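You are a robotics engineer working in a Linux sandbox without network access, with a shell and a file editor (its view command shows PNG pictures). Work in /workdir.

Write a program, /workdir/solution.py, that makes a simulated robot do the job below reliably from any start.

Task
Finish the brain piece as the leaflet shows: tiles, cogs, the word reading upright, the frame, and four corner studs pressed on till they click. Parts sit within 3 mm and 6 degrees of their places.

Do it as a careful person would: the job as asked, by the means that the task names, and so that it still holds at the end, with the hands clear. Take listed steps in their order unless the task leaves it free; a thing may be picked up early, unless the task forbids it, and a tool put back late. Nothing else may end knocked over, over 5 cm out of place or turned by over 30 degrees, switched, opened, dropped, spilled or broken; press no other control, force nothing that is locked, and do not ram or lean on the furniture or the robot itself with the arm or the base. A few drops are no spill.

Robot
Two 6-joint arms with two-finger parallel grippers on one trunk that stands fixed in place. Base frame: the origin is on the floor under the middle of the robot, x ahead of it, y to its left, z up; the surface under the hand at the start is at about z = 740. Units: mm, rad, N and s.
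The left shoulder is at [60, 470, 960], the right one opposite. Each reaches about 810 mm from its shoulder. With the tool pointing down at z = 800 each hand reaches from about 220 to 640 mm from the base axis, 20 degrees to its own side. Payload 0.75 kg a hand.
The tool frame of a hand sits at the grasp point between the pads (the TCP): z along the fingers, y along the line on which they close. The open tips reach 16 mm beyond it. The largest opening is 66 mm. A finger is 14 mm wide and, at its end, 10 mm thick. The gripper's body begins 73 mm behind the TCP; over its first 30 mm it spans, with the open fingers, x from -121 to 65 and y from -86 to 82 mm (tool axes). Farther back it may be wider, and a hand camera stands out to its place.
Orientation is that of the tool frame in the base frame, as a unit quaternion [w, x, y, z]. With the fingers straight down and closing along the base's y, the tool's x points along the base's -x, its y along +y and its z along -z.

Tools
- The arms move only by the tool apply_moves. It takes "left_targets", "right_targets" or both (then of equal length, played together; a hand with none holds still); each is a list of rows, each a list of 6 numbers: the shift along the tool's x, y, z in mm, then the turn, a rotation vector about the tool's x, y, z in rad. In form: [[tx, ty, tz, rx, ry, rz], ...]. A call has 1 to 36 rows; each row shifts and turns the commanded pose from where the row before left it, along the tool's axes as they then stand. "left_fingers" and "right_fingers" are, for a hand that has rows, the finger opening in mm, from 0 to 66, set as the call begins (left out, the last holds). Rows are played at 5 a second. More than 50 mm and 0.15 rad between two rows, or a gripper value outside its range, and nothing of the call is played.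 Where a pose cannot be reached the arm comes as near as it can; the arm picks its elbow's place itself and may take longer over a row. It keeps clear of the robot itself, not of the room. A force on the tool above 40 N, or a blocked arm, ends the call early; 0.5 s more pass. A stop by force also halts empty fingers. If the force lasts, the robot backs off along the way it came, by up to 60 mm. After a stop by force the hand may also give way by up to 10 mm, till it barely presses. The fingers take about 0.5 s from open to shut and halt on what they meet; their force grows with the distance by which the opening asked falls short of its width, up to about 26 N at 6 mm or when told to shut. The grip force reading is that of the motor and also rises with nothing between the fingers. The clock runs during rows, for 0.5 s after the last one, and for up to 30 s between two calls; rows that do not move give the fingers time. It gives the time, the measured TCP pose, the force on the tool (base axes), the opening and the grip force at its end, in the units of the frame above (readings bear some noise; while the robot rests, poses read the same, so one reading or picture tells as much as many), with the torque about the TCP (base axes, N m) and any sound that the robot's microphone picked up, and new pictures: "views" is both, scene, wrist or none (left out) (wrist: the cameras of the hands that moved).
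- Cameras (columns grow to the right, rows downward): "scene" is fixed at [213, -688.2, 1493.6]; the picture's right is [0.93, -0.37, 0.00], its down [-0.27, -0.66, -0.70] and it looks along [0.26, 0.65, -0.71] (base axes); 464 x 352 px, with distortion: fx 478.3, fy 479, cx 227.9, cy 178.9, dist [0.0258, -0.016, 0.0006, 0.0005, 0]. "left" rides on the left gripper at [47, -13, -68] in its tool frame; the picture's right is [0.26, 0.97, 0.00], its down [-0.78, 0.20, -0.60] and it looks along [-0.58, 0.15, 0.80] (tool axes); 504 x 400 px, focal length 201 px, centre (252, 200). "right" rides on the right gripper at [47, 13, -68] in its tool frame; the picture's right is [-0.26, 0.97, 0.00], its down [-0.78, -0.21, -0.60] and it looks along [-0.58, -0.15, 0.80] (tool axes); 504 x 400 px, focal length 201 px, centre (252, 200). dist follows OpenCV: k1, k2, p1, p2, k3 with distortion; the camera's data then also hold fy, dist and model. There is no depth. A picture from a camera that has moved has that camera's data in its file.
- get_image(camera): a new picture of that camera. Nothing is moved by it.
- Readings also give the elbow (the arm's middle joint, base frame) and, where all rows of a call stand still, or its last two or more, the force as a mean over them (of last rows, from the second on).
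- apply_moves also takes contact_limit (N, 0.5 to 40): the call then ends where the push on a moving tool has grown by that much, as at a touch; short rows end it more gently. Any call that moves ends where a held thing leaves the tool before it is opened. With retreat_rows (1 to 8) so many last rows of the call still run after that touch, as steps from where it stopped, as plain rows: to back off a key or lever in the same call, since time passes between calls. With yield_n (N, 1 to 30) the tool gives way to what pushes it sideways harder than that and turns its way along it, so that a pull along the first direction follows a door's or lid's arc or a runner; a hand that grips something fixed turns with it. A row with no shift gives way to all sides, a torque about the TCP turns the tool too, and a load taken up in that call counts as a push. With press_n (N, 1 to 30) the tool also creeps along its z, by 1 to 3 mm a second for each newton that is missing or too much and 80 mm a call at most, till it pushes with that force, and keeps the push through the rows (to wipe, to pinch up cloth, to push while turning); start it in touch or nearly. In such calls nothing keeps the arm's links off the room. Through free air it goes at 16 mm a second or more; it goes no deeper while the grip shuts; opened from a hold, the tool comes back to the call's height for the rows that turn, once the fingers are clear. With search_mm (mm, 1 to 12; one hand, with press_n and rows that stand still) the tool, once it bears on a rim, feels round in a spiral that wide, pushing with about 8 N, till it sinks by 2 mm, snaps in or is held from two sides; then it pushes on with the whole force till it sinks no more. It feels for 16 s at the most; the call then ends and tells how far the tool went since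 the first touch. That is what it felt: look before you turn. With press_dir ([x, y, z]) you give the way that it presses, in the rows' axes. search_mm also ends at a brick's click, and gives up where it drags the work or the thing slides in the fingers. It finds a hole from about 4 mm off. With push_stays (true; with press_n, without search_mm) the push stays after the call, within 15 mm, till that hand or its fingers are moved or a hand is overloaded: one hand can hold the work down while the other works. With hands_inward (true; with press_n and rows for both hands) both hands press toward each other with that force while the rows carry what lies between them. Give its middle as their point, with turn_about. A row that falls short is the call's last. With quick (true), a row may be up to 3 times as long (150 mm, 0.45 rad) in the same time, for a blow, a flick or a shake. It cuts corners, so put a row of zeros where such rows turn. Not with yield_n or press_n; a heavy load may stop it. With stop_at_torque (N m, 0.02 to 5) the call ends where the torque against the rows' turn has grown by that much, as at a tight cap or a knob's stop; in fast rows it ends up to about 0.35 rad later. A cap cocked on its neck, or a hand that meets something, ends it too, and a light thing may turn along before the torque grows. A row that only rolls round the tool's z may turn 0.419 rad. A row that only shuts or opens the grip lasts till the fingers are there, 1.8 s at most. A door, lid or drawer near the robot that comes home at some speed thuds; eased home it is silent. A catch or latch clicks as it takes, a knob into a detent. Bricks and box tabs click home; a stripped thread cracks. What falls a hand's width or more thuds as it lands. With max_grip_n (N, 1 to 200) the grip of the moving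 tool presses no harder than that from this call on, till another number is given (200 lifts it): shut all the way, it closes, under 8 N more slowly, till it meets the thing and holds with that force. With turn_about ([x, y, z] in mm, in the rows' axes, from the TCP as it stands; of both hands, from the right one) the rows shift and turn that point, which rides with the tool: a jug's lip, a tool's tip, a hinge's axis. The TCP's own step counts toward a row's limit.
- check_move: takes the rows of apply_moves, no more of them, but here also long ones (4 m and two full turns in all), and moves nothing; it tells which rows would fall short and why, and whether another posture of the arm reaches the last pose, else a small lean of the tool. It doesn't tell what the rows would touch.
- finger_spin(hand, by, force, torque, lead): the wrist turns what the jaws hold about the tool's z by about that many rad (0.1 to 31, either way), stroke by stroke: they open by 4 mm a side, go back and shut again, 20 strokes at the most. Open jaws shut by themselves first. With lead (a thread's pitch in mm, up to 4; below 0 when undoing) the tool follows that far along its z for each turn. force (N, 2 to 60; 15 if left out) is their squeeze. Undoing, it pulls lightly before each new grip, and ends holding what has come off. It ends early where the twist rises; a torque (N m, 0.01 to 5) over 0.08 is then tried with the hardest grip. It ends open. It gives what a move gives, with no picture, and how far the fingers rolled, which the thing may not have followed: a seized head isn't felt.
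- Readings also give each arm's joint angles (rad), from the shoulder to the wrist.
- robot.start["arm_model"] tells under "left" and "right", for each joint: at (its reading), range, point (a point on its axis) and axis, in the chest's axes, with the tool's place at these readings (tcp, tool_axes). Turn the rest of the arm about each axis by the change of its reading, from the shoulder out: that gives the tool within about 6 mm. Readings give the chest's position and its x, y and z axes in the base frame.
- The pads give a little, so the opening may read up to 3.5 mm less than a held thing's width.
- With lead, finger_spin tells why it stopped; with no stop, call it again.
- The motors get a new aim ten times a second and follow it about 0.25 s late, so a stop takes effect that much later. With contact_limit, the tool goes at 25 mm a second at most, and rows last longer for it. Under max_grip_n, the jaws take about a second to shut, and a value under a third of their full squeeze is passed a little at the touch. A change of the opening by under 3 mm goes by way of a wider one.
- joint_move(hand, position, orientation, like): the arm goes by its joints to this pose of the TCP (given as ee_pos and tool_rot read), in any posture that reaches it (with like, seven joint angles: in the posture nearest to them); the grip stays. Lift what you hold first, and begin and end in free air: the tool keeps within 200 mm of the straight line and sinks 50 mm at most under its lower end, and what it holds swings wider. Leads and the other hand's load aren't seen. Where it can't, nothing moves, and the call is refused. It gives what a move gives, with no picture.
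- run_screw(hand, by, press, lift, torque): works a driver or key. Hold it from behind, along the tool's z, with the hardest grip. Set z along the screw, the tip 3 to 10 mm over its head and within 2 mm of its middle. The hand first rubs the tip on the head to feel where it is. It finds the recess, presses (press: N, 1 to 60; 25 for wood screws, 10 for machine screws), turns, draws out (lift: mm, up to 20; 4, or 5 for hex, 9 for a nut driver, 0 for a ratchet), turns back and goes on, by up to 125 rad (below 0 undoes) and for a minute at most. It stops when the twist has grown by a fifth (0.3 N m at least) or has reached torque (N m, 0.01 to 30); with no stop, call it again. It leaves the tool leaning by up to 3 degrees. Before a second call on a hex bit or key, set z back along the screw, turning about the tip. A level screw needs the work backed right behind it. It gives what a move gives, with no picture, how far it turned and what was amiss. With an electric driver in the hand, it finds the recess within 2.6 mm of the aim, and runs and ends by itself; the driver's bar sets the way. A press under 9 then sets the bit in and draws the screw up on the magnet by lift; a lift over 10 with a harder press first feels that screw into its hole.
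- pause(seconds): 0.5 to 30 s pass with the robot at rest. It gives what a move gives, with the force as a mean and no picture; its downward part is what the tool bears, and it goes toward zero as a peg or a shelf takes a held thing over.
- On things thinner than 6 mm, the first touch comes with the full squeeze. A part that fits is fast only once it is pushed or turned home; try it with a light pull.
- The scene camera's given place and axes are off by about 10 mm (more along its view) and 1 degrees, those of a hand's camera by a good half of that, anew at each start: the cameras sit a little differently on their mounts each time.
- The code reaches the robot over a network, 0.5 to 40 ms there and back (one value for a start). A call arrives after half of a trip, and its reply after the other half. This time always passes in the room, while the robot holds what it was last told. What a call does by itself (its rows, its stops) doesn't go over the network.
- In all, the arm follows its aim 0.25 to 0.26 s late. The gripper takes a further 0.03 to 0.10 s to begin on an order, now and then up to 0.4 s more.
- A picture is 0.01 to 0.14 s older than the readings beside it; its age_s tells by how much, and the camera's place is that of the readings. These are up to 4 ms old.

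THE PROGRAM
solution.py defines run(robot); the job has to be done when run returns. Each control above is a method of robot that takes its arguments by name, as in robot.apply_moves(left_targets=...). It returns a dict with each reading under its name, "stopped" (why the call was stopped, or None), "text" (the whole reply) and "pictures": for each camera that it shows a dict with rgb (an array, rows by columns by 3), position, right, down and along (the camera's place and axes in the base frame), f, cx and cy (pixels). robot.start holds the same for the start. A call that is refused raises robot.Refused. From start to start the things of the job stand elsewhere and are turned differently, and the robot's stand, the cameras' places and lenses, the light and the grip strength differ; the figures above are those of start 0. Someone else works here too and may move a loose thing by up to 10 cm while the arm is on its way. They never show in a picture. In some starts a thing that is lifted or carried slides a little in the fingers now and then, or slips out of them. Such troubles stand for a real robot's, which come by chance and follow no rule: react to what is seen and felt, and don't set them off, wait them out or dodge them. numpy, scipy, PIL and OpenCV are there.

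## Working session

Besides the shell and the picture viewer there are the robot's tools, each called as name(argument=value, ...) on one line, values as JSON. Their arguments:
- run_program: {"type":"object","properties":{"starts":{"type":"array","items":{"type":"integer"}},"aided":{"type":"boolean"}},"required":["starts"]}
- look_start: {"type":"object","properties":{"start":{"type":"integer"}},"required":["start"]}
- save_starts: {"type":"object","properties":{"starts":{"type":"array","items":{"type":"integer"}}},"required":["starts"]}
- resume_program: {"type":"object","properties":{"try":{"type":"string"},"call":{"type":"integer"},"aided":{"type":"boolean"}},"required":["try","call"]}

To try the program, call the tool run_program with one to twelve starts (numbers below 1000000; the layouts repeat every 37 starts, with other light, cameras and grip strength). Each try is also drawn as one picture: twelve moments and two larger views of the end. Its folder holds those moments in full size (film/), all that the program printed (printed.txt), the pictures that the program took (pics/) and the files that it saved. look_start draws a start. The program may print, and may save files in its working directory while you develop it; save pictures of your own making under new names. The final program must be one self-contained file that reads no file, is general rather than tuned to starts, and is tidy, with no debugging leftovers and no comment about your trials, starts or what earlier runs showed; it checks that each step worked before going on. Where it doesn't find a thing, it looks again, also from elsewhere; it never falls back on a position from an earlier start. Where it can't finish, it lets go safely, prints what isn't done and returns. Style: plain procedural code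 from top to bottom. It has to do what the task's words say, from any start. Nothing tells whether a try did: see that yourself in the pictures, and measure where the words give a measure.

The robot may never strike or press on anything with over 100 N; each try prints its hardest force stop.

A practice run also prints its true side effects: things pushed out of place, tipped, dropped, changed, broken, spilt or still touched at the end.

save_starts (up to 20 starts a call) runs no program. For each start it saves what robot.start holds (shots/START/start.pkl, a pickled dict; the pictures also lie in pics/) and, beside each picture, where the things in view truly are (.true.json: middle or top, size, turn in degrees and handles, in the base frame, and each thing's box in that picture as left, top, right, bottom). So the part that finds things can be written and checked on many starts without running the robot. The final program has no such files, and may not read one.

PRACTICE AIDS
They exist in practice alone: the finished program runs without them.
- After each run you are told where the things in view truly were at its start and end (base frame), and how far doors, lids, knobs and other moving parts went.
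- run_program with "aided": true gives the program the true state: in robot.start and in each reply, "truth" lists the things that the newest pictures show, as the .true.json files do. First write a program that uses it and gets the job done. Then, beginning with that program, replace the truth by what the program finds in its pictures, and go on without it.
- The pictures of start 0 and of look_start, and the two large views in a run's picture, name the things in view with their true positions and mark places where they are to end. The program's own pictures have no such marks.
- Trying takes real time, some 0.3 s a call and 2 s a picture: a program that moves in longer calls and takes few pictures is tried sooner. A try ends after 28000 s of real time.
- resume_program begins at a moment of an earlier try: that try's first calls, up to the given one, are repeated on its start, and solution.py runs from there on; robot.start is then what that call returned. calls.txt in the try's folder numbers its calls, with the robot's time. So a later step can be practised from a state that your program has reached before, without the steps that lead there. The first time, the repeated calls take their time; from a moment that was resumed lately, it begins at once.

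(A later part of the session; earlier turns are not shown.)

run_program(starts=[3012,3013,3014,3015,3016,3017,3018,3019,3020,3021,3022,3023])

```text
start 3012: the program ran to its end; ended at 1040 s after 665 calls; force stops 0; side effects: none; picture: runs/044_start3012/film.png
truly, at the start (base frame, mm): mounted brain panel middle [502.0, 0.0, 764.0], turned -90.0 degrees; teal flower tile middle [343.0, 2.0, 748.0], turned 100.0 degrees; red flower tile middle [548.0, -190.0, 754.0], turned -91.0 degrees; large cog middle [569.0, 216.0, 750.0], turned 171.0 degrees; small cog middle [377.0, -256.0, 749.0], turned 113.0 degrees; word block middle [722.0, -323.0, 751.0], turned 26.0 degrees; teal frame bar middle [470.0, 288.0, 755.0], turned -172.0 degrees; red frame bar middle [607.0, -245.0, 755.0], turned -90.0 degrees; teal frame bar middle [524.0, 444.0, 752.0], turned 149.0 degrees; red frame bar middle [665.0, -245.0, 755.0], turned -90.0 degrees; corner stud middle [644.0, 97.0, 754.0], turned 76.0 degrees; corner stud middle [628.0, -83.0, 754.0], turned -119.0 degrees; corner stud middle [440.0, -260.0, 754.0], turned -52.0 degrees; corner stud middle [383.0, -142.0, 754.0], turned 146.0 degrees; gray project board middle [542.0, 0.0, 743.0], turned -90.0 degrees
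truly, at the end (base frame, mm): mounted brain panel middle [503.0, 0.0, 764.0], turned -90.0 degrees; teal flower tile middle [545.0, -38.0, 761.0], turned 0.0 degrees; red flower tile middle [479.0, -41.0, 761.0], turned -1.0 degrees; large cog middle [456.0, 47.0, 765.0], turned 167.0 degrees; small cog middle [499.0, 55.0, 765.0], turned -10.0 degrees; word block middle [445.0, -22.0, 758.0], turned -90.0 degrees; teal frame bar middle [503.0, 88.0, 765.0], turned 0.0 degrees; red frame bar middle [414.0, 1.0, 765.0], turned -90.0 degrees; teal frame bar middle [502.0, -89.0, 765.0], turned -1.0 degrees; red frame bar middle [590.0, -1.0, 765.0], turned -90.0 degrees; corner stud middle [415.0, 88.0, 782.0], turned -178.0 degrees; corner stud middle [414.0, -88.0, 782.0], turned 136.0 degrees; corner stud middle [590.0, -89.0, 782.0], turned -52.0 degrees; corner stud middle [591.0, 87.0, 782.0], turned 176.0 degrees; gray project board middle [542.0, 0.0, 743.0], turned -90.0 degrees

start 3013: the program ran to its end; ended at 960 s after 647 calls; force stops 0; side effects: none; picture: runs/044_start3013/film.png
truly, at the start (base frame, mm): mounted brain panel middle [414.0, 25.0, 764.0], turned -178.0 degrees; teal flower tile middle [602.0, 176.0, 754.0], turned -120.0 degrees; red flower tile middle [340.0, -192.0, 754.0], turned 21.0 degrees; large cog middle [538.0, 385.0, 744.0], turned 82.0 degrees; small cog middle [479.0, -376.0, 750.0], turned -148.0 degrees; word block middle [630.0, 18.0, 753.0], turned 71.0 degrees; teal frame bar middle [472.0, 245.0, 755.0], turned 0.0 degrees; red frame bar middle [557.0, -295.0, 755.0], turned -90.0 degrees; teal frame bar middle [472.0, 300.0, 755.0], turned 0.0 degrees; red frame bar middle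 [615.0, -295.0, 755.0], turned -90.0 degrees; corner stud middle [565.0, 78.0, 754.0], turned 19.0 degrees; corner stud middle [318.0, 223.0, 748.0], turned 124.0 degrees; corner stud middle [390.0, -323.0, 754.0], turned -179.0 degrees; corner stud middle [303.0, -129.0, 748.0], turned 109.0 degrees; gray project board middle [492.0, -50.0, 743.0], turned -90.0 degrees; brain piece leaflet middle [762.0, -50.0, 873.0], turned -90.0 degrees
truly, at the end (base frame, mm): mounted brain panel middle [419.0, 22.0, 764.0], turned -177.0 degrees; teal flower tile middle [383.0, -23.0, 761.0], turned -177.0 degrees; red flower tile middle [377.0, 43.0, 761.0], turned 93.0 degrees; large cog middle [463.0, 71.0, 765.0], turned 55.0 degrees; small cog middle [473.0, 28.0, 765.0], turned -96.0 degrees; word block middle [394.0, 78.0, 758.0], turned -177.0 degrees; teal frame bar middle [507.0, 26.0, 765.0], turned 93.0 degrees; red frame bar middle [414.0, 110.0, 765.0], turned 3.0 degrees; teal frame bar middle [330.0, 17.0, 765.0], turned -87.0 degrees; red frame bar middle [422.0, -67.0, 765.0], turned -177.0 degrees; corner stud middle [326.0, 105.0, 782.0], turned 67.0 degrees; corner stud middle [335.0, -71.0, 782.0], turned -161.0 degrees; corner stud middle [511.0, -62.0, 782.0], turned 96.0 degrees; gray project board middle [492.0, -50.0, 743.0], turned -90.0 degrees; brain piece leaflet middle [762.0, -50.0, 873.0], turned -90.0 degrees

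start 3014: the program ran to its end; ended at 853 s after 561 calls; force stops 0; side effects: none; picture: runs/044_start3014/film.png
truly, at the start (base frame, mm): mounted brain panel middle [402.0, 0.0, 764.0], turned -90.0 degrees; teal flower tile middle [304.0, 390.0, 754.0], turned -179.0 degrees; red flower tile middle [393.0, -324.0, 754.0], turned 99.0 degrees; large cog middle [260.0, 285.0, 748.0], turned 153.0 degrees; small cog middle [250.0, 36.0, 744.0], turned 168.0 degrees; word block middle [291.0, -179.0, 753.0], turned 37.0 degrees; teal frame bar middle [553.0, 311.0, 755.0], turned -137.0 degrees; red frame bar middle [507.0, -245.0, 755.0], turned -90.0 degrees; teal frame bar middle [477.0, 454.0, 749.0], turned 0.0 degrees; red frame bar middle [565.0, -245.0, 755.0], turned -90.0 degrees; corner stud middle [380.0, 240.0, 754.0], turned -4.0 degrees; corner stud middle [428.0, 332.0, 754.0], turned 29.0 degrees; corner stud middle [699.0, -274.0, 748.0], turned -88.0 degrees; corner stud middle [345.0, -154.0, 754.0], turned 86.0 degrees; gray project board middle [442.0, 0.0, 743.0], turned -90.0 degrees; brain piece leaflet middle [712.0, 0.0, 873.0], turned -90.0 degrees
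truly, at the end (base frame, mm): mounted brain panel middle [407.0, 3.0, 764.0], turned -91.0 degrees; teal flower tile middle [449.0, -35.0, 761.0], turned -90.0 degrees; red flower tile middle [383.0, -38.0, 761.0], turned 180.0 degrees; large cog middle [361.0, 50.0, 765.0], turned 141.0 degrees; small cog middle [403.0, 58.0, 765.0], turned 150.0 degrees; word block middle [349.0, -18.0, 758.0], turned -91.0 degrees; teal frame bar middle [407.0, 91.0, 765.0], turned -1.0 degrees; red frame bar middle [318.0, 3.0, 765.0], turned -91.0 degrees; teal frame bar middle [405.0, -86.0, 765.0], turned 179.0 degrees; red frame bar middle [494.0, 1.0, 765.0], turned -91.0 degrees; corner stud middle [320.0, 92.0, 782.0], turned -80.0 degrees; corner stud middle [496.0, 90.0, 782.0], turned -3.0 degrees; corner stud middle [494.0, -86.0, 782.0], turned 121.0 degrees; corner stud middle [318.0, -84.0, 782.0], turned 114.0 degrees; gray project board middle [442.0, 0.0, 743.0], turned -90.0 degrees; brain piece leaflet middle [712.0, 0.0, 873.0], turned -90.0 degrees

start 3015: the program ran to its end; ended at 870 s after 585 calls; force stops 0; side effects: none; picture: runs/044_start3015/film.png
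truly, at the start (base frame, mm): mounted brain panel middle [393.0, 25.0, 764.0], turned 179.0 degrees; teal flower tile middle [333.0, 155.0, 754.0], turned -32.0 degrees; red flower tile middle [296.0, -267.0, 748.0], turned -18.0 degrees; large cog middle [510.0, 349.0, 748.0], turned -81.0 degrees; small cog middle [326.0, -128.0, 750.0], turned -140.0 degrees; word block middle [577.0, -108.0, 753.0], turned 95.0 degrees; teal frame bar middle [497.0, 276.0, 755.0], turned 173.0 degrees; red frame bar middle [455.0, -382.0, 755.0], turned 8.0 degrees; teal frame bar middle [632.0, 152.0, 755.0], turned 87.0 degrees; red frame bar middle [610.0, -299.0, 755.0], turned -90.0 degrees; corner stud middle [564.0, 167.0, 754.0], turned -154.0 degrees; corner stud middle [609.0, -168.0, 754.0], turned 72.0 degrees; corner stud middle [363.0, -184.0, 754.0], turned -39.0 degrees; corner stud middle [407.0, -302.0, 754.0], turned -150.0 degrees; gray project board middle [488.0, -54.0, 743.0], turned -90.0 degrees
truly, at the end (base frame, mm): mounted brain panel middle [395.0, 22.0, 764.0], turned 180.0 degrees; teal flower tile middle [357.0, -21.0, 761.0], turned -90.0 degrees; red flower tile middle [354.0, 46.0, 761.0], turned 0.0 degrees; large cog middle [442.0, 69.0, 765.0], turned -103.0 degrees; small cog middle [449.0, 26.0, 765.0], turned 100.0 degrees; word block middle [374.0, 80.0, 758.0], turned 180.0 degrees; teal frame bar middle [306.0, 22.0, 765.0], turned 90.0 degrees; red frame bar middle [395.0, -66.0, 765.0], turned 0.0 degrees; teal frame bar middle [483.0, 22.0, 765.0], turned -90.0 degrees; red frame bar middle [395.0, 111.0, 765.0], turned 0.0 degrees; corner stud middle [483.0, 110.0, 782.0], turned -168.0 degrees; corner stud middle [482.0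, -66.0, 782.0], turned 71.0 degrees; corner stud middle [307.0, 111.0, 782.0], turned -9.0 degrees; corner stud middle [306.0, -65.0, 782.0], turned -105.0 degrees; gray project board middle [488.0, -54.0, 743.0], turned -90.0 degrees

start 3016: the program ran to its end; ended at 961 s after 598 calls; force stops 0; side effects: none; picture: runs/044_start3016/film.png
truly, at the start (base frame, mm): mounted brain panel middle [502.0, -50.0, 764.0], turned -90.0 degrees; teal flower tile middle [351.0, 144.0, 748.0], turned 58.0 degrees; red flower tile middle [454.0, -197.0, 754.0], turned 50.0 degrees; large cog middle [574.0, 129.0, 750.0], turned 83.0 degrees; small cog middle [380.0, -223.0, 750.0], turned 98.0 degrees; word block middle [470.0, 114.0, 753.0], turned -123.0 degrees; teal frame bar middle [522.0, 245.0, 755.0], turned 0.0 degrees; red frame bar middle [589.0, -373.0, 755.0], turned -97.0 degrees; teal frame bar middle [568.0, 301.0, 755.0], turned -171.0 degrees; red frame bar middle [726.0, -363.0, 754.0], turned -26.0 degrees; corner stud middle [681.0, 201.0, 754.0], turned 156.0 degrees; corner stud middle [385.0, 82.0, 754.0], turned -131.0 degrees; corner stud middle [367.0, -328.0, 748.0], turned -68.0 degrees; corner stud middle [488.0, -314.0, 754.0], turned 118.0 degrees; gray project board middle [542.0, -50.0, 743.0], turned -90.0 degrees
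truly, at the end (base frame, mm): mounted brain panel middle [506.0, -49.0, 764.0], turned -90.0 degrees; teal flower tile middle [549.0, -86.0, 761.0], turned 0.0 degrees; red flower tile middle [483.0, -90.0, 761.0], turned 0.0 degrees; large cog middle [459.0, -3.0, 765.0], turned 90.0 degrees; small cog middle [502.0, 6.0, 765.0], turned -50.0 degrees; word block middle [448.0, -71.0, 758.0], turned -90.0 degrees; teal frame bar middle [505.0, 39.0, 765.0], turned -180.0 degrees; red frame bar middle [417.0, -49.0, 765.0], turned -90.0 degrees; teal frame bar middle [507.0, -138.0, 765.0], turned 0.0 degrees; red frame bar middle [594.0, -48.0, 765.0], turned 90.0 degrees; corner stud middle [593.0, 39.0, 782.0], turned 142.0 degrees; corner stud middle [417.0, 39.0, 782.0], turned -131.0 degrees; corner stud middle [594.0, -137.0, 782.0], turned -38.0 degrees; corner stud middle [418.0, -137.0, 782.0], turned 177.0 degrees; gray project board middle [542.0, -50.0, 743.0], turned -90.0 degrees

start 3017: the program ran to its end; ended at 828 s after 566 calls; force stops 0; side effects: none; picture: runs/044_start3017/film.png
truly, at the start (base frame, mm): mounted brain panel middle [402.0, 0.0, 764.0], turned -90.0 degrees; teal flower tile middle [496.0, 236.0, 754.0], turned -26.0 degrees; red flower tile middle [270.0, -99.0, 751.0], turned -121.0 degrees; large cog middle [266.0, 162.0, 748.0], turned 13.0 degrees; small cog middle [576.0, 32.0, 750.0], turned 41.0 degrees; word block middle [490.0, 168.0, 753.0], turned 5.0 degrees; teal frame bar middle [422.0, 295.0, 755.0], turned 0.0 degrees; red frame bar middle [471.0, -330.0, 755.0], turned -99.0 degrees; teal frame bar middle [499.0, 367.0, 755.0], turned -7.0 degrees; red frame bar middle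 [565.0, -245.0, 755.0], turned -90.0 degrees; corner stud middle [381.0, 166.0, 754.0], turned 0.0 degrees; corner stud middle [417.0, 241.0, 754.0], turned -36.0 degrees; corner stud middle [528.0, -26.0, 754.0], turned 81.0 degrees; corner stud middle [637.0, -285.0, 748.0], turned -44.0 degrees; gray project board middle [442.0, 0.0, 743.0], turned -90.0 degrees; brain piece leaflet middle [712.0, 0.0, 873.0], turned -90.0 degrees
truly, at the end (base frame, mm): mounted brain panel middle [410.0, 2.0, 764.0], turned -90.0 degrees; teal flower tile middle [453.0, -35.0, 761.0], turned -90.0 degrees; red flower tile middle [387.0, -38.0, 761.0], turned -89.0 degrees; large cog middle [363.0, 49.0, 765.0], turned -13.0 degrees; small cog middle [406.0, 57.0, 765.0], turned 31.0 degrees; word block middle [353.0, -20.0, 758.0], turned -89.0 degrees; teal frame bar middle [410.0, 90.0, 765.0], turned -179.0 degrees; red frame bar middle [499.0, 3.0, 765.0], turned -90.0 degrees; teal frame bar middle [411.0, -86.0, 765.0], turned -180.0 degrees; red frame bar middle [322.0, 1.0, 765.0], turned -90.0 degrees; corner stud middle [322.0, 89.0, 782.0], turned -59.0 degrees; corner stud middle [323.0, -87.0, 782.0], turned -69.0 degrees; corner stud middle [498.0, 91.0, 782.0], turned 101.0 degrees; corner stud middle [499.0, -85.0, 782.0], turned -13.0 degrees; gray project board middle [442.0, 0.0, 743.0], turned -90.0 degrees; brain piece leaflet middle [712.0, 0.0, 873.0], turned -90.0 degrees

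start 3018: the program ran to its end; ended at 868 s after 562 calls; force stops 0; side effects: none; picture: runs/044_start3018/film.png
truly, at the start (base frame, mm): mounted brain panel middle [452.0, 50.0, 764.0], turned -90.0 degrees; teal flower tile middle [310.0, 181.0, 748.0], turned -42.0 degrees; red flower tile middle [462.0, -107.0, 754.0], turned 169.0 degrees; large cog middle [311.0, 15.0, 748.0], turned 5.0 degrees; small cog middle [599.0, -91.0, 750.0], turned -9.0 degrees; word block middle [610.0, -6.0, 753.0], turned 152.0 degrees; teal frame bar middle [508.0, 266.0, 755.0], turned -60.0 degrees; red frame bar middle [557.0, -195.0, 755.0], turned -90.0 degrees; teal frame bar middle [395.0, 356.0, 755.0], turned 83.0 degrees; red frame bar middle [661.0, -271.0, 754.0], turned -129.0 degrees; corner stud middle [628.0, 239.0, 754.0], turned 52.0 degrees; corner stud middle [465.0, 403.0, 754.0], turned -179.0 degrees; corner stud middle [506.0, -259.0, 754.0], turned 151.0 degrees; corner stud middle [395.0, -211.0, 754.0], turned -83.0 degrees; gray project board middle [492.0, 50.0, 743.0], turned -90.0 degrees
truly, at the end (base frame, mm): mounted brain panel middle [461.0, 51.0, 764.0], turned -88.0 degrees; teal flower tile middle [505.0, 15.0, 761.0], turned 91.0 degrees; red flower tile middle [439.0, 10.0, 761.0], turned -178.0 degrees; large cog middle [413.0, 96.0, 765.0], turned -12.0 degrees; small cog middle [455.0, 106.0, 765.0], turned 32.0 degrees; word block middle [404.0, 28.0, 758.0], turned -88.0 degrees; teal frame bar middle [458.0, 139.0, 765.0], turned -178.0 degrees; red frame bar middle [373.0, 48.0, 765.0], turned -88.0 degrees; teal frame bar middle [464.0, -37.0, 765.0], turned -178.0 degrees; red frame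 bar middle [549.0, 54.0, 765.0], turned -88.0 degrees; corner stud middle [371.0, 136.0, 782.0], turned 54.0 degrees; corner stud middle [546.0, 142.0, 782.0], turned 170.0 degrees; corner stud middle [552.0, -34.0, 782.0], turned 167.0 degrees; corner stud middle [376.0, -40.0, 782.0], turned -21.0 degrees; gray project board middle [492.0, 50.0, 743.0], turned -90.0 degrees

start 3019: the program ran to its end; ended at 886 s after 566 calls; force stops 0; side effects: none; picture: runs/044_start3019/film.png
truly, at the start (base frame, mm): mounted brain panel middle [402.0, 47.0, 764.0], turned -179.0 degrees; teal flower tile middle [591.0, 168.0, 754.0], turned -42.0 degrees; red flower tile middle [375.0, -174.0, 754.0], turned 170.0 degrees; large cog middle [389.0, 410.0, 750.0], turned 158.0 degrees; small cog middle [701.0, -217.0, 744.0], turned -29.0 degrees; word block middle [434.0, 208.0, 753.0], turned -175.0 degrees; teal frame bar middle [508.0, 325.0, 755.0], turned -3.0 degrees; red frame bar middle [494.0, -288.0, 755.0], turned 99.0 degrees; teal frame bar middle [432.0, 260.0, 755.0], turned -175.0 degrees; red frame bar middle [588.0, -74.0, 755.0], turned 94.0 degrees; corner stud middle [538.0, 177.0, 754.0], turned 148.0 degrees; corner stud middle [508.0, 418.0, 754.0], turned -30.0 degrees; corner stud middle [328.0, -277.0, 754.0], turned 174.0 degrees; corner stud middle [567.0, 57.0, 754.0], turned 43.0 degrees; gray project board middle [471.0, 31.0, 743.0], turned -89.0 degrees; brain piece leaflet middle [760.0, 50.0, 873.0], turned -88.0 degrees
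truly, at the end (base frame, mm): mounted brain panel middle [406.0, 40.0, 764.0], turned -178.0 degrees; teal flower tile middle [370.0, -4.0, 761.0], turned -87.0 degrees; red flower tile middle [364.0, 62.0, 761.0], turned -178.0 degrees; large cog middle [451.0, 89.0, 765.0], turned 130.0 degrees; small cog middle [461.0, 46.0, 765.0], turned 24.0 degrees; word block middle [382.0, 97.0, 758.0], turned -178.0 degrees; teal frame bar middle [317.0, 36.0, 765.0], turned -88.0 degrees; red frame bar middle [409.0, -49.0, 765.0], turned 2.0 degrees; teal frame bar middle [494.0, 44.0, 765.0], turned -88.0 degrees; red frame bar middle [402.0, 128.0, 765.0], turned 2.0 degrees; corner stud middle [490.0, 131.0, 782.0], turned 135.0 degrees; corner stud middle [314.0, 124.0, 782.0], turned -103.0 degrees; corner stud middle [322.0, -52.0, 782.0], turned -169.0 degrees; corner stud middle [497.0, -44.0, 782.0], turned 45.0 degrees; gray project board middle [471.0, 31.0, 743.0], turned -89.0 degrees; brain piece leaflet middle [760.0, 50.0, 873.0], turned -88.0 degrees

start 3020: the program ran to its end; ended at 1149 s after 802 calls; force stops 0; side effects: none; picture: runs/044_start3020/film.png
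truly, at the start (base frame, mm): mounted brain panel middle [402.0, -100.0, 764.0], turned -90.0 degrees; teal flower tile middle [574.0, -45.0, 754.0], turned 171.0 degrees; red flower tile middle [384.0, -395.0, 754.0], turned 69.0 degrees; large cog middle [435.0, 104.0, 750.0], turned 160.0 degrees; small cog middle [451.0, -413.0, 750.0], turned -47.0 degrees; word block middle [536.0, 68.0, 753.0], turned -47.0 degrees; teal frame bar middle [358.0, 340.0, 749.0], turned -11.0 degrees; red frame bar middle [507.0, -345.0, 755.0], turned -90.0 degrees; teal frame bar middle [585.0, 174.0, 755.0], turned 14.0 degrees; red frame bar middle [634.0, -383.0, 753.0], turned -26.0 degrees; corner stud middle [312.0, 34.0, 754.0], turned 106.0 degrees; corner stud middle [450.0, 34.0, 754.0], turned -11.0 degrees; corner stud middle [342.0, -350.0, 754.0], turned -21.0 degrees; corner stud middle [371.0, -310.0, 754.0], turned -33.0 degrees; gray project board middle [442.0, -100.0, 743.0], turned -90.0 degrees; brain piece leaflet middle [712.0, -100.0, 873.0], turned -90.0 degrees
truly, at the end (base frame, mm): mounted brain panel middle [409.0, -93.0, 764.0], turned -89.0 degrees; teal flower tile middle [452.0, -129.0, 761.0], turned -89.0 degrees; red flower tile middle [387.0, -133.0, 761.0], turned -179.0 degrees; large cog middle [361.0, -47.0, 765.0], turned 169.0 degrees; small cog middle [404.0, -38.0, 765.0], turned -8.0 degrees; word block middle [352.0, -116.0, 758.0], turned -88.0 degrees; teal frame bar middle [411.0, -181.0, 765.0], turned -179.0 degrees; red frame bar middle [321.0, -95.0, 765.0], turned -89.0 degrees; teal frame bar middle [407.0, -4.0, 765.0], turned 1.0 degrees; red frame bar middle [497.0, -90.0, 765.0], turned 91.0 degrees;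 corner stud middle [319.0, -7.0, 782.0], turned 62.0 degrees; corner stud middle [495.0, -3.0, 782.0], turned 7.0 degrees; corner stud middle [499.0, -179.0, 782.0], turned 24.0 degrees; corner stud middle [323.0, -183.0, 782.0], turned -17.0 degrees; gray project board middle [443.0, -99.0, 743.0], turned -90.0 degrees; brain piece leaflet middle [712.0, -100.0, 873.0], turned -90.0 degrees

start 3021: the program ran to its end; ended at 1150 s after 745 calls; force stops 0; side effects: none; picture: runs/044_start3021/film.png
truly, at the start (base frame, mm): mounted brain panel middle [463.0, 90.0, 764.0], turned -179.0 degrees; teal flower tile middle [513.0, 326.0, 754.0], turned -167.0 degrees; red flower tile middle [303.0, -242.0, 748.0], turned -106.0 degrees; large cog middle [481.0, 250.0, 750.0], turned 149.0 degrees; small cog middle [505.0, -225.0, 750.0], turned 103.0 degrees; word block middle [608.0, -36.0, 753.0], turned 157.0 degrees; teal frame bar middle [624.0, 146.0, 755.0], turned -96.0 degrees; red frame bar middle [557.0, -195.0, 755.0], turned -90.0 degrees; teal frame bar middle [386.0, 383.0, 755.0], turned -84.0 degrees; red frame bar middle [698.0, -210.0, 753.0], turned -7.0 degrees; corner stud middle [603.0, 463.0, 748.0], turned 173.0 degrees; corner stud middle [480.0, 447.0, 751.0], turned 123.0 degrees; corner stud middle [300.0, -62.0, 748.0], turned 128.0 degrees; corner stud middle [311.0, 18.0, 748.0], turned -92.0 degrees; gray project board middle [492.0, 50.0, 743.0], turned -90.0 degrees
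truly, at the end (base frame, mm): mounted brain panel middle [477.0, 91.0, 764.0], turned -179.0 degrees; teal flower tile middle [440.0, 47.0, 761.0], turned 92.0 degrees; red flower tile middle [435.0, 113.0, 761.0], turned 91.0 degrees; large cog middle [522.0, 139.0, 765.0], turned 130.0 degrees; small cog middle [531.0, 97.0, 765.0], turned 21.0 degrees; word block middle [454.0, 148.0, 758.0], turned -178.0 degrees; teal frame bar middle [565.0, 94.0, 765.0], turned 91.0 degrees; red frame bar middle [474.0, 180.0, 765.0], turned 1.0 degrees; teal frame bar middle [388.0, 90.0, 765.0], turned -89.0 degrees; red frame bar middle [478.0, 4.0, 765.0], turned 1.0 degrees; corner stud middle [391.0, 1.0, 782.0], turned 145.0 degrees; corner stud middle [563.0, 181.0, 782.0], turned 153.0 degrees; corner stud middle [387.0, 177.0, 782.0], turned 146.0 degrees; corner stud middle [567.0, 6.0, 782.0], turned -92.0 degrees; gray project board middle [493.0, 50.0, 743.0], turned -90.0 degrees
The left arm was stopped: stopped in row 16 (left hand): the held thing left the tool; the commanded pose is now the measured one

start 3022: the program ran to its end; ended at 1110 s after 722 calls; force stops 0; side effects: none; picture: runs/044_start3022/film.png
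truly, at the start (base frame, mm): mounted brain panel middle [452.0, -50.0, 764.0], turned -90.0 degrees; teal flower tile middle [300.0, 12.0, 748.0], turned -85.0 degrees; red flower tile middle [434.0, -218.0, 754.0], turned -7.0 degrees; large cog middle [435.0, 91.0, 750.0], turned -92.0 degrees; small cog middle [735.0, -310.0, 744.0], turned -90.0 degrees; word block middle [418.0, -321.0, 753.0], turned 22.0 degrees; teal frame bar middle [521.0, 186.0, 755.0], turned -3.0 degrees; red frame bar middle [529.0, -376.0, 755.0], turned -100.0 degrees; teal frame bar middle [563.0, 262.0, 755.0], turned -3.0 degrees; red frame bar middle [615.0, -295.0, 755.0], turned -90.0 degrees; corner stud middle [614.0, 397.0, 748.0], turned -123.0 degrees; corner stud middle [631.0, 75.0, 754.0], turned 17.0 degrees; corner stud middle [631.0, -168.0, 754.0], turned 73.0 degrees; corner stud middle [593.0, -150.0, 754.0], turned -100.0 degrees; gray project board middle [492.0, -50.0, 743.0], turned -90.0 degrees
truly, at the end (base frame, mm): mounted brain panel middle [466.0, -41.0, 764.0], turned -90.0 degrees; teal flower tile middle [510.0, -78.0, 761.0], turned -180.0 degrees; red flower tile middle [444.0, -81.0, 761.0], turned 90.0 degrees; large cog middle [419.0, 5.0, 765.0], turned -65.0 degrees; small cog middle [462.0, 14.0, 765.0], turned -130.0 degrees; word block middle [408.0, -64.0, 758.0], turned -90.0 degrees; teal frame bar middle [465.0, 47.0, 765.0], turned -180.0 degrees; red frame bar middle [378.0, -42.0, 765.0], turned -90.0 degrees; teal frame bar middle [467.0, -129.0, 765.0], turned -180.0 degrees; red frame bar middle [554.0, -41.0, 765.0], turned -90.0 degrees; corner stud middle [555.0, -129.0, 782.0], turned 162.0 degrees; corner stud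 middle [378.0, 47.0, 782.0], turned 93.0 degrees; corner stud middle [379.0, -129.0, 782.0], turned 88.0 degrees; corner stud middle [554.0, 47.0, 782.0], turned -38.0 degrees; gray project board middle [492.0, -49.0, 743.0], turned -90.0 degrees

start 3023: the program ran to its end; ended at 835 s after 573 calls; force stops 0; side effects: none; picture: runs/044_start3023/film.png
truly, at the start (base frame, mm): mounted brain panel middle [452.0, -50.0, 764.0], turned -90.0 degrees; teal flower tile middle [295.0, -157.0, 748.0], turned -148.0 degrees; red flower tile middle [469.0, -373.0, 754.0], turned 33.0 degrees; large cog middle [507.0, 163.0, 750.0], turned -11.0 degrees; small cog middle [352.0, -282.0, 750.0], turned -21.0 degrees; word block middle [602.0, -77.0, 753.0], turned -62.0 degrees; teal frame bar middle [472.0, 245.0, 755.0], turned 0.0 degrees; red frame bar middle [557.0, -295.0, 755.0], turned -90.0 degrees; teal frame bar middle [461.0, 393.0, 749.0], turned 20.0 degrees; red frame bar middle [696.0, -330.0, 753.0], turned 24.0 degrees; corner stud middle [304.0, 60.0, 748.0], turned 10.0 degrees; corner stud middle [319.0, 3.0, 748.0], turned -55.0 degrees; corner stud middle [517.0, -347.0, 754.0], turned -155.0 degrees; corner stud middle [521.0, -296.0, 754.0], turned -88.0 degrees; gray project board middle [492.0, -50.0, 743.0], turned -90.0 degrees; brain piece leaflet middle [762.0, -50.0, 873.0], turned -90.0 degrees
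truly, at the end (base frame, mm): mounted brain panel middle [454.0, -49.0, 764.0], turned -90.0 degrees; teal flower tile middle [497.0, -86.0, 761.0], turned -179.0 degrees; red flower tile middle [431.0, -89.0, 761.0], turned 90.0 degrees; large cog middle [407.0, -3.0, 765.0], turned -13.0 degrees; small cog middle [450.0, 6.0, 765.0], turned -9.0 degrees; word block middle [397.0, -71.0, 758.0], turned -89.0 degrees; teal frame bar middle [453.0, 40.0, 765.0], turned -180.0 degrees; red frame bar middle [366.0, -49.0, 765.0], turned -90.0 degrees; teal frame bar middle [454.0, -137.0, 765.0], turned -179.0 degrees; red frame bar middle [543.0, -48.0, 765.0], turned 90.0 degrees; corner stud middle [541.0, 40.0, 782.0], turned -64.0 degrees; corner stud middle [365.0, 39.0, 782.0], turned -24.0 degrees; corner stud middle [543.0, -136.0, 782.0], turned -125.0 degrees; corner stud middle [367.0, -137.0, 782.0], turned -57.0 degrees; gray project board middle [492.0, -50.0, 743.0], turned -90.0 degrees; brain piece leaflet middle [762.0, -50.0, 873.0], turned -90.0 degrees
```

```bash
cd /workdir && cmp solution.py dev/final_v4.py && echo same && python3 dev/lint.py solution.py && wc -l solution.py && ls runs | tail -15 && cat dev/ends.py
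```

```text
same
unused top: ['run']
undefined [] u
undefined [] v
undefined [] name
undefined [] corner
undefined [] x
undefined [] y
undefined [] z
dups []
2279 solution.py
043_start2264
043_start2272
043_start2309
044_start3012
044_start3013
044_start3014
044_start3015
044_start3016
044_start3017
044_start3018
044_start3019
044_start3020
044_start3021
044_start3022
044_start3023
import sys, glob, json, numpy as np, cv2
sys.path.insert(0,'dev')
# the panel, laid flat, from the late wrist picture that shows the word best
run=sys.argv[1]; ends={l.split(';')[0]:[float(v) for v in l.split(';')[1].split()] for l in open('dev/end%s.txt'%run) if l.strip()}
tiles=[]
for s,p in ends.items():
    fs=sorted(glob.glob('runs/%s_start%s/pics/*.json'%(run,s)))[-45:]; a=np.radians(p[3]); R=np.array([[np.cos(a),-np.sin(a)],[np.sin(a),np.cos(a)]])
    best=(-1,None)
    for f in fs:
        c=json.load(open(f)); im=cv2.imread(f[:-4]+'png')
        if 'scene' in f: continue
        u,v=np.meshgrid(np.arange(-110,110,0.7),np.arange(110,-110,-0.7)); P=np.dstack([np.dstack([u,v])@R.T+p[:2],np.full(u.shape,766.)])-c['position']
        z=P@c['along']; px=c['f']*(P@c['right'])/z+c['cx']; py=c['f']*(P@c['down'])/z+c['cy']
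        flat=cv2.remap(im,px.astype('f'),py.astype('f'),cv2.INTER_CUBIC)
        m=(abs(u-22)<35)&(abs(v+58)<14); g=flat.mean(2)
        sc=(g[m]>45).mean()**3*abs(cv2.Laplacian(cv2.GaussianBlur(g,(0,0),1.2),cv2.CV_64F))[m].mean()*(g>40).mean()
        if sc>best[0]: best=(sc,flat,f)
    t=best[1].copy(); cv2.putText(t,s+' '+best[2].split('/')[-1][:3],(3,14),0,0.5,(0,255,255),1); tiles.append(t)
while len(tiles)%4: tiles.append(tiles[0]*0)
cv2.imwrite('dev/a.png',np.vstack([np.hstack(tiles[i:i+4]) for i in range(0,len(tiles),4)]))
```

View /workdir/runs/044_start3013/film.png

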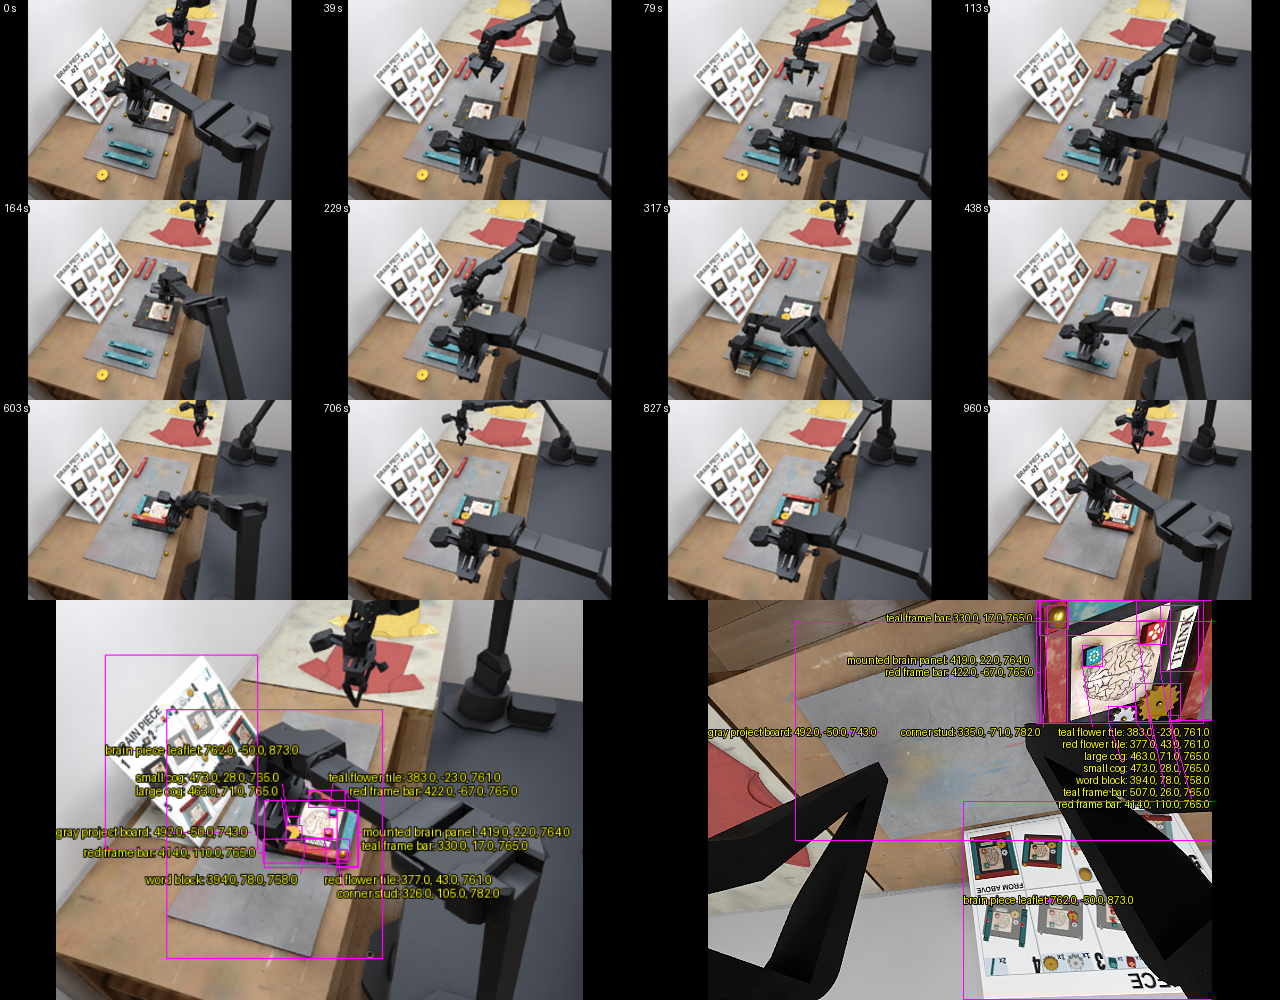

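```bash
cd /workdir && cat > dev/end044.txt <<E
3012;503 0 764 -90
3013;419 22 764 -177
3014;407 3 764 -91
3015;395 22 764 180
3016;506 -49 764 -90
3017;410 2 764 -90
3018;461 51 764 -88
3019;406 40 764 -178
3020;409 -93 764 -89
3021;477 91 764 -179
3022;466 -41 764 -90
3023;454 -49 764 -90
E
python3 dev/ends.py 044; cp dev/a.png dev/b.png; ls runs/044_start3013/pics | grep png | tail -12; tail -30 runs/044_start3013/printed.txt; echo; cat runs/044_start3021/printed.txt | tail -40; cat dev/mo.py
```

```text
658_left.png
661_left.png
662_left.png
665_right.png
666_right.png
667_right.png
669_right.png
678_right.png
679_right.png
692_right.png
696_right.png
697_right.png

The left arm was stopped: stopped in row 16 (left hand): the held thing left the tool; the commanded pose is now the measured one
import sys, cv2, numpy as np
d=sys.argv[1]; ims=[]
for n in sys.argv[2:]:
    im=cv2.imread('%s/pics/%s.png'%(d,n)); im=cv2.resize(im,(504,400)); cv2.putText(im,n,(4,16),0,0.55,(0,255,255),2); ims.append(im)
while len(ims)%3: ims.append(ims[0]*0)
cv2.imwrite('dev/a.png',np.vstack([np.hstack(ims[i:i+3]) for i in range(0,len(ims),3)]))
```

View /workdir/dev/b.png

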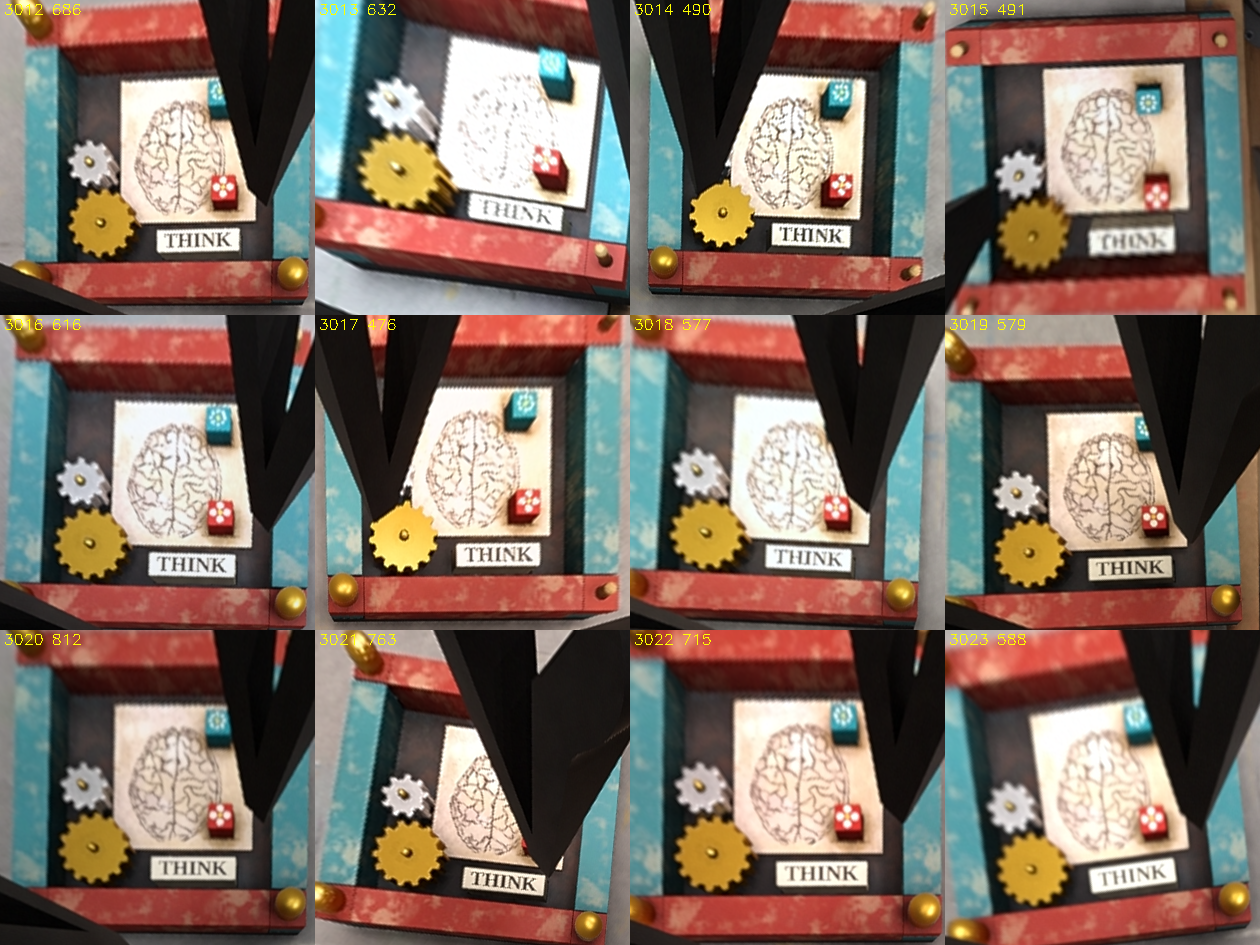

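```bash
cd /workdir && grep -n -i "click\|left the tool" runs/044_start3013/calls.txt | cut -c1-260 | tail; echo; grep -n -i "click\|left the tool" runs/044_start3021/calls.txt | cut -c1-260 | tail; head -5 runs/044_start3021/calls.txt | cut -c1-250; ls runs/044_start3013 runs/044_start3013/pics | tail -45 | grep png | tr '\n' ' '; python3 dev/mo.py runs/044_start3013 658_left 661_left 662_left 692_right 696_right 697_right
```

```text
1 2.5 s apply_moves
2 3.2 s joint_move
3 6.4 s apply_moves
4 7.2 s joint_move
5 9.3 s apply_moves
612_right.png 623_right.png 627_right.png 628_right.png 631_left.png 632_left.png 633_left.png 635_left.png 644_left.png 645_left.png 656_left.png 658_left.png 661_left.png 662_left.png 665_right.png 666_right.png 667_right.png 669_right.png 678_right.png 679_right.png 692_right.png 696_right.png 697_right.png 
```

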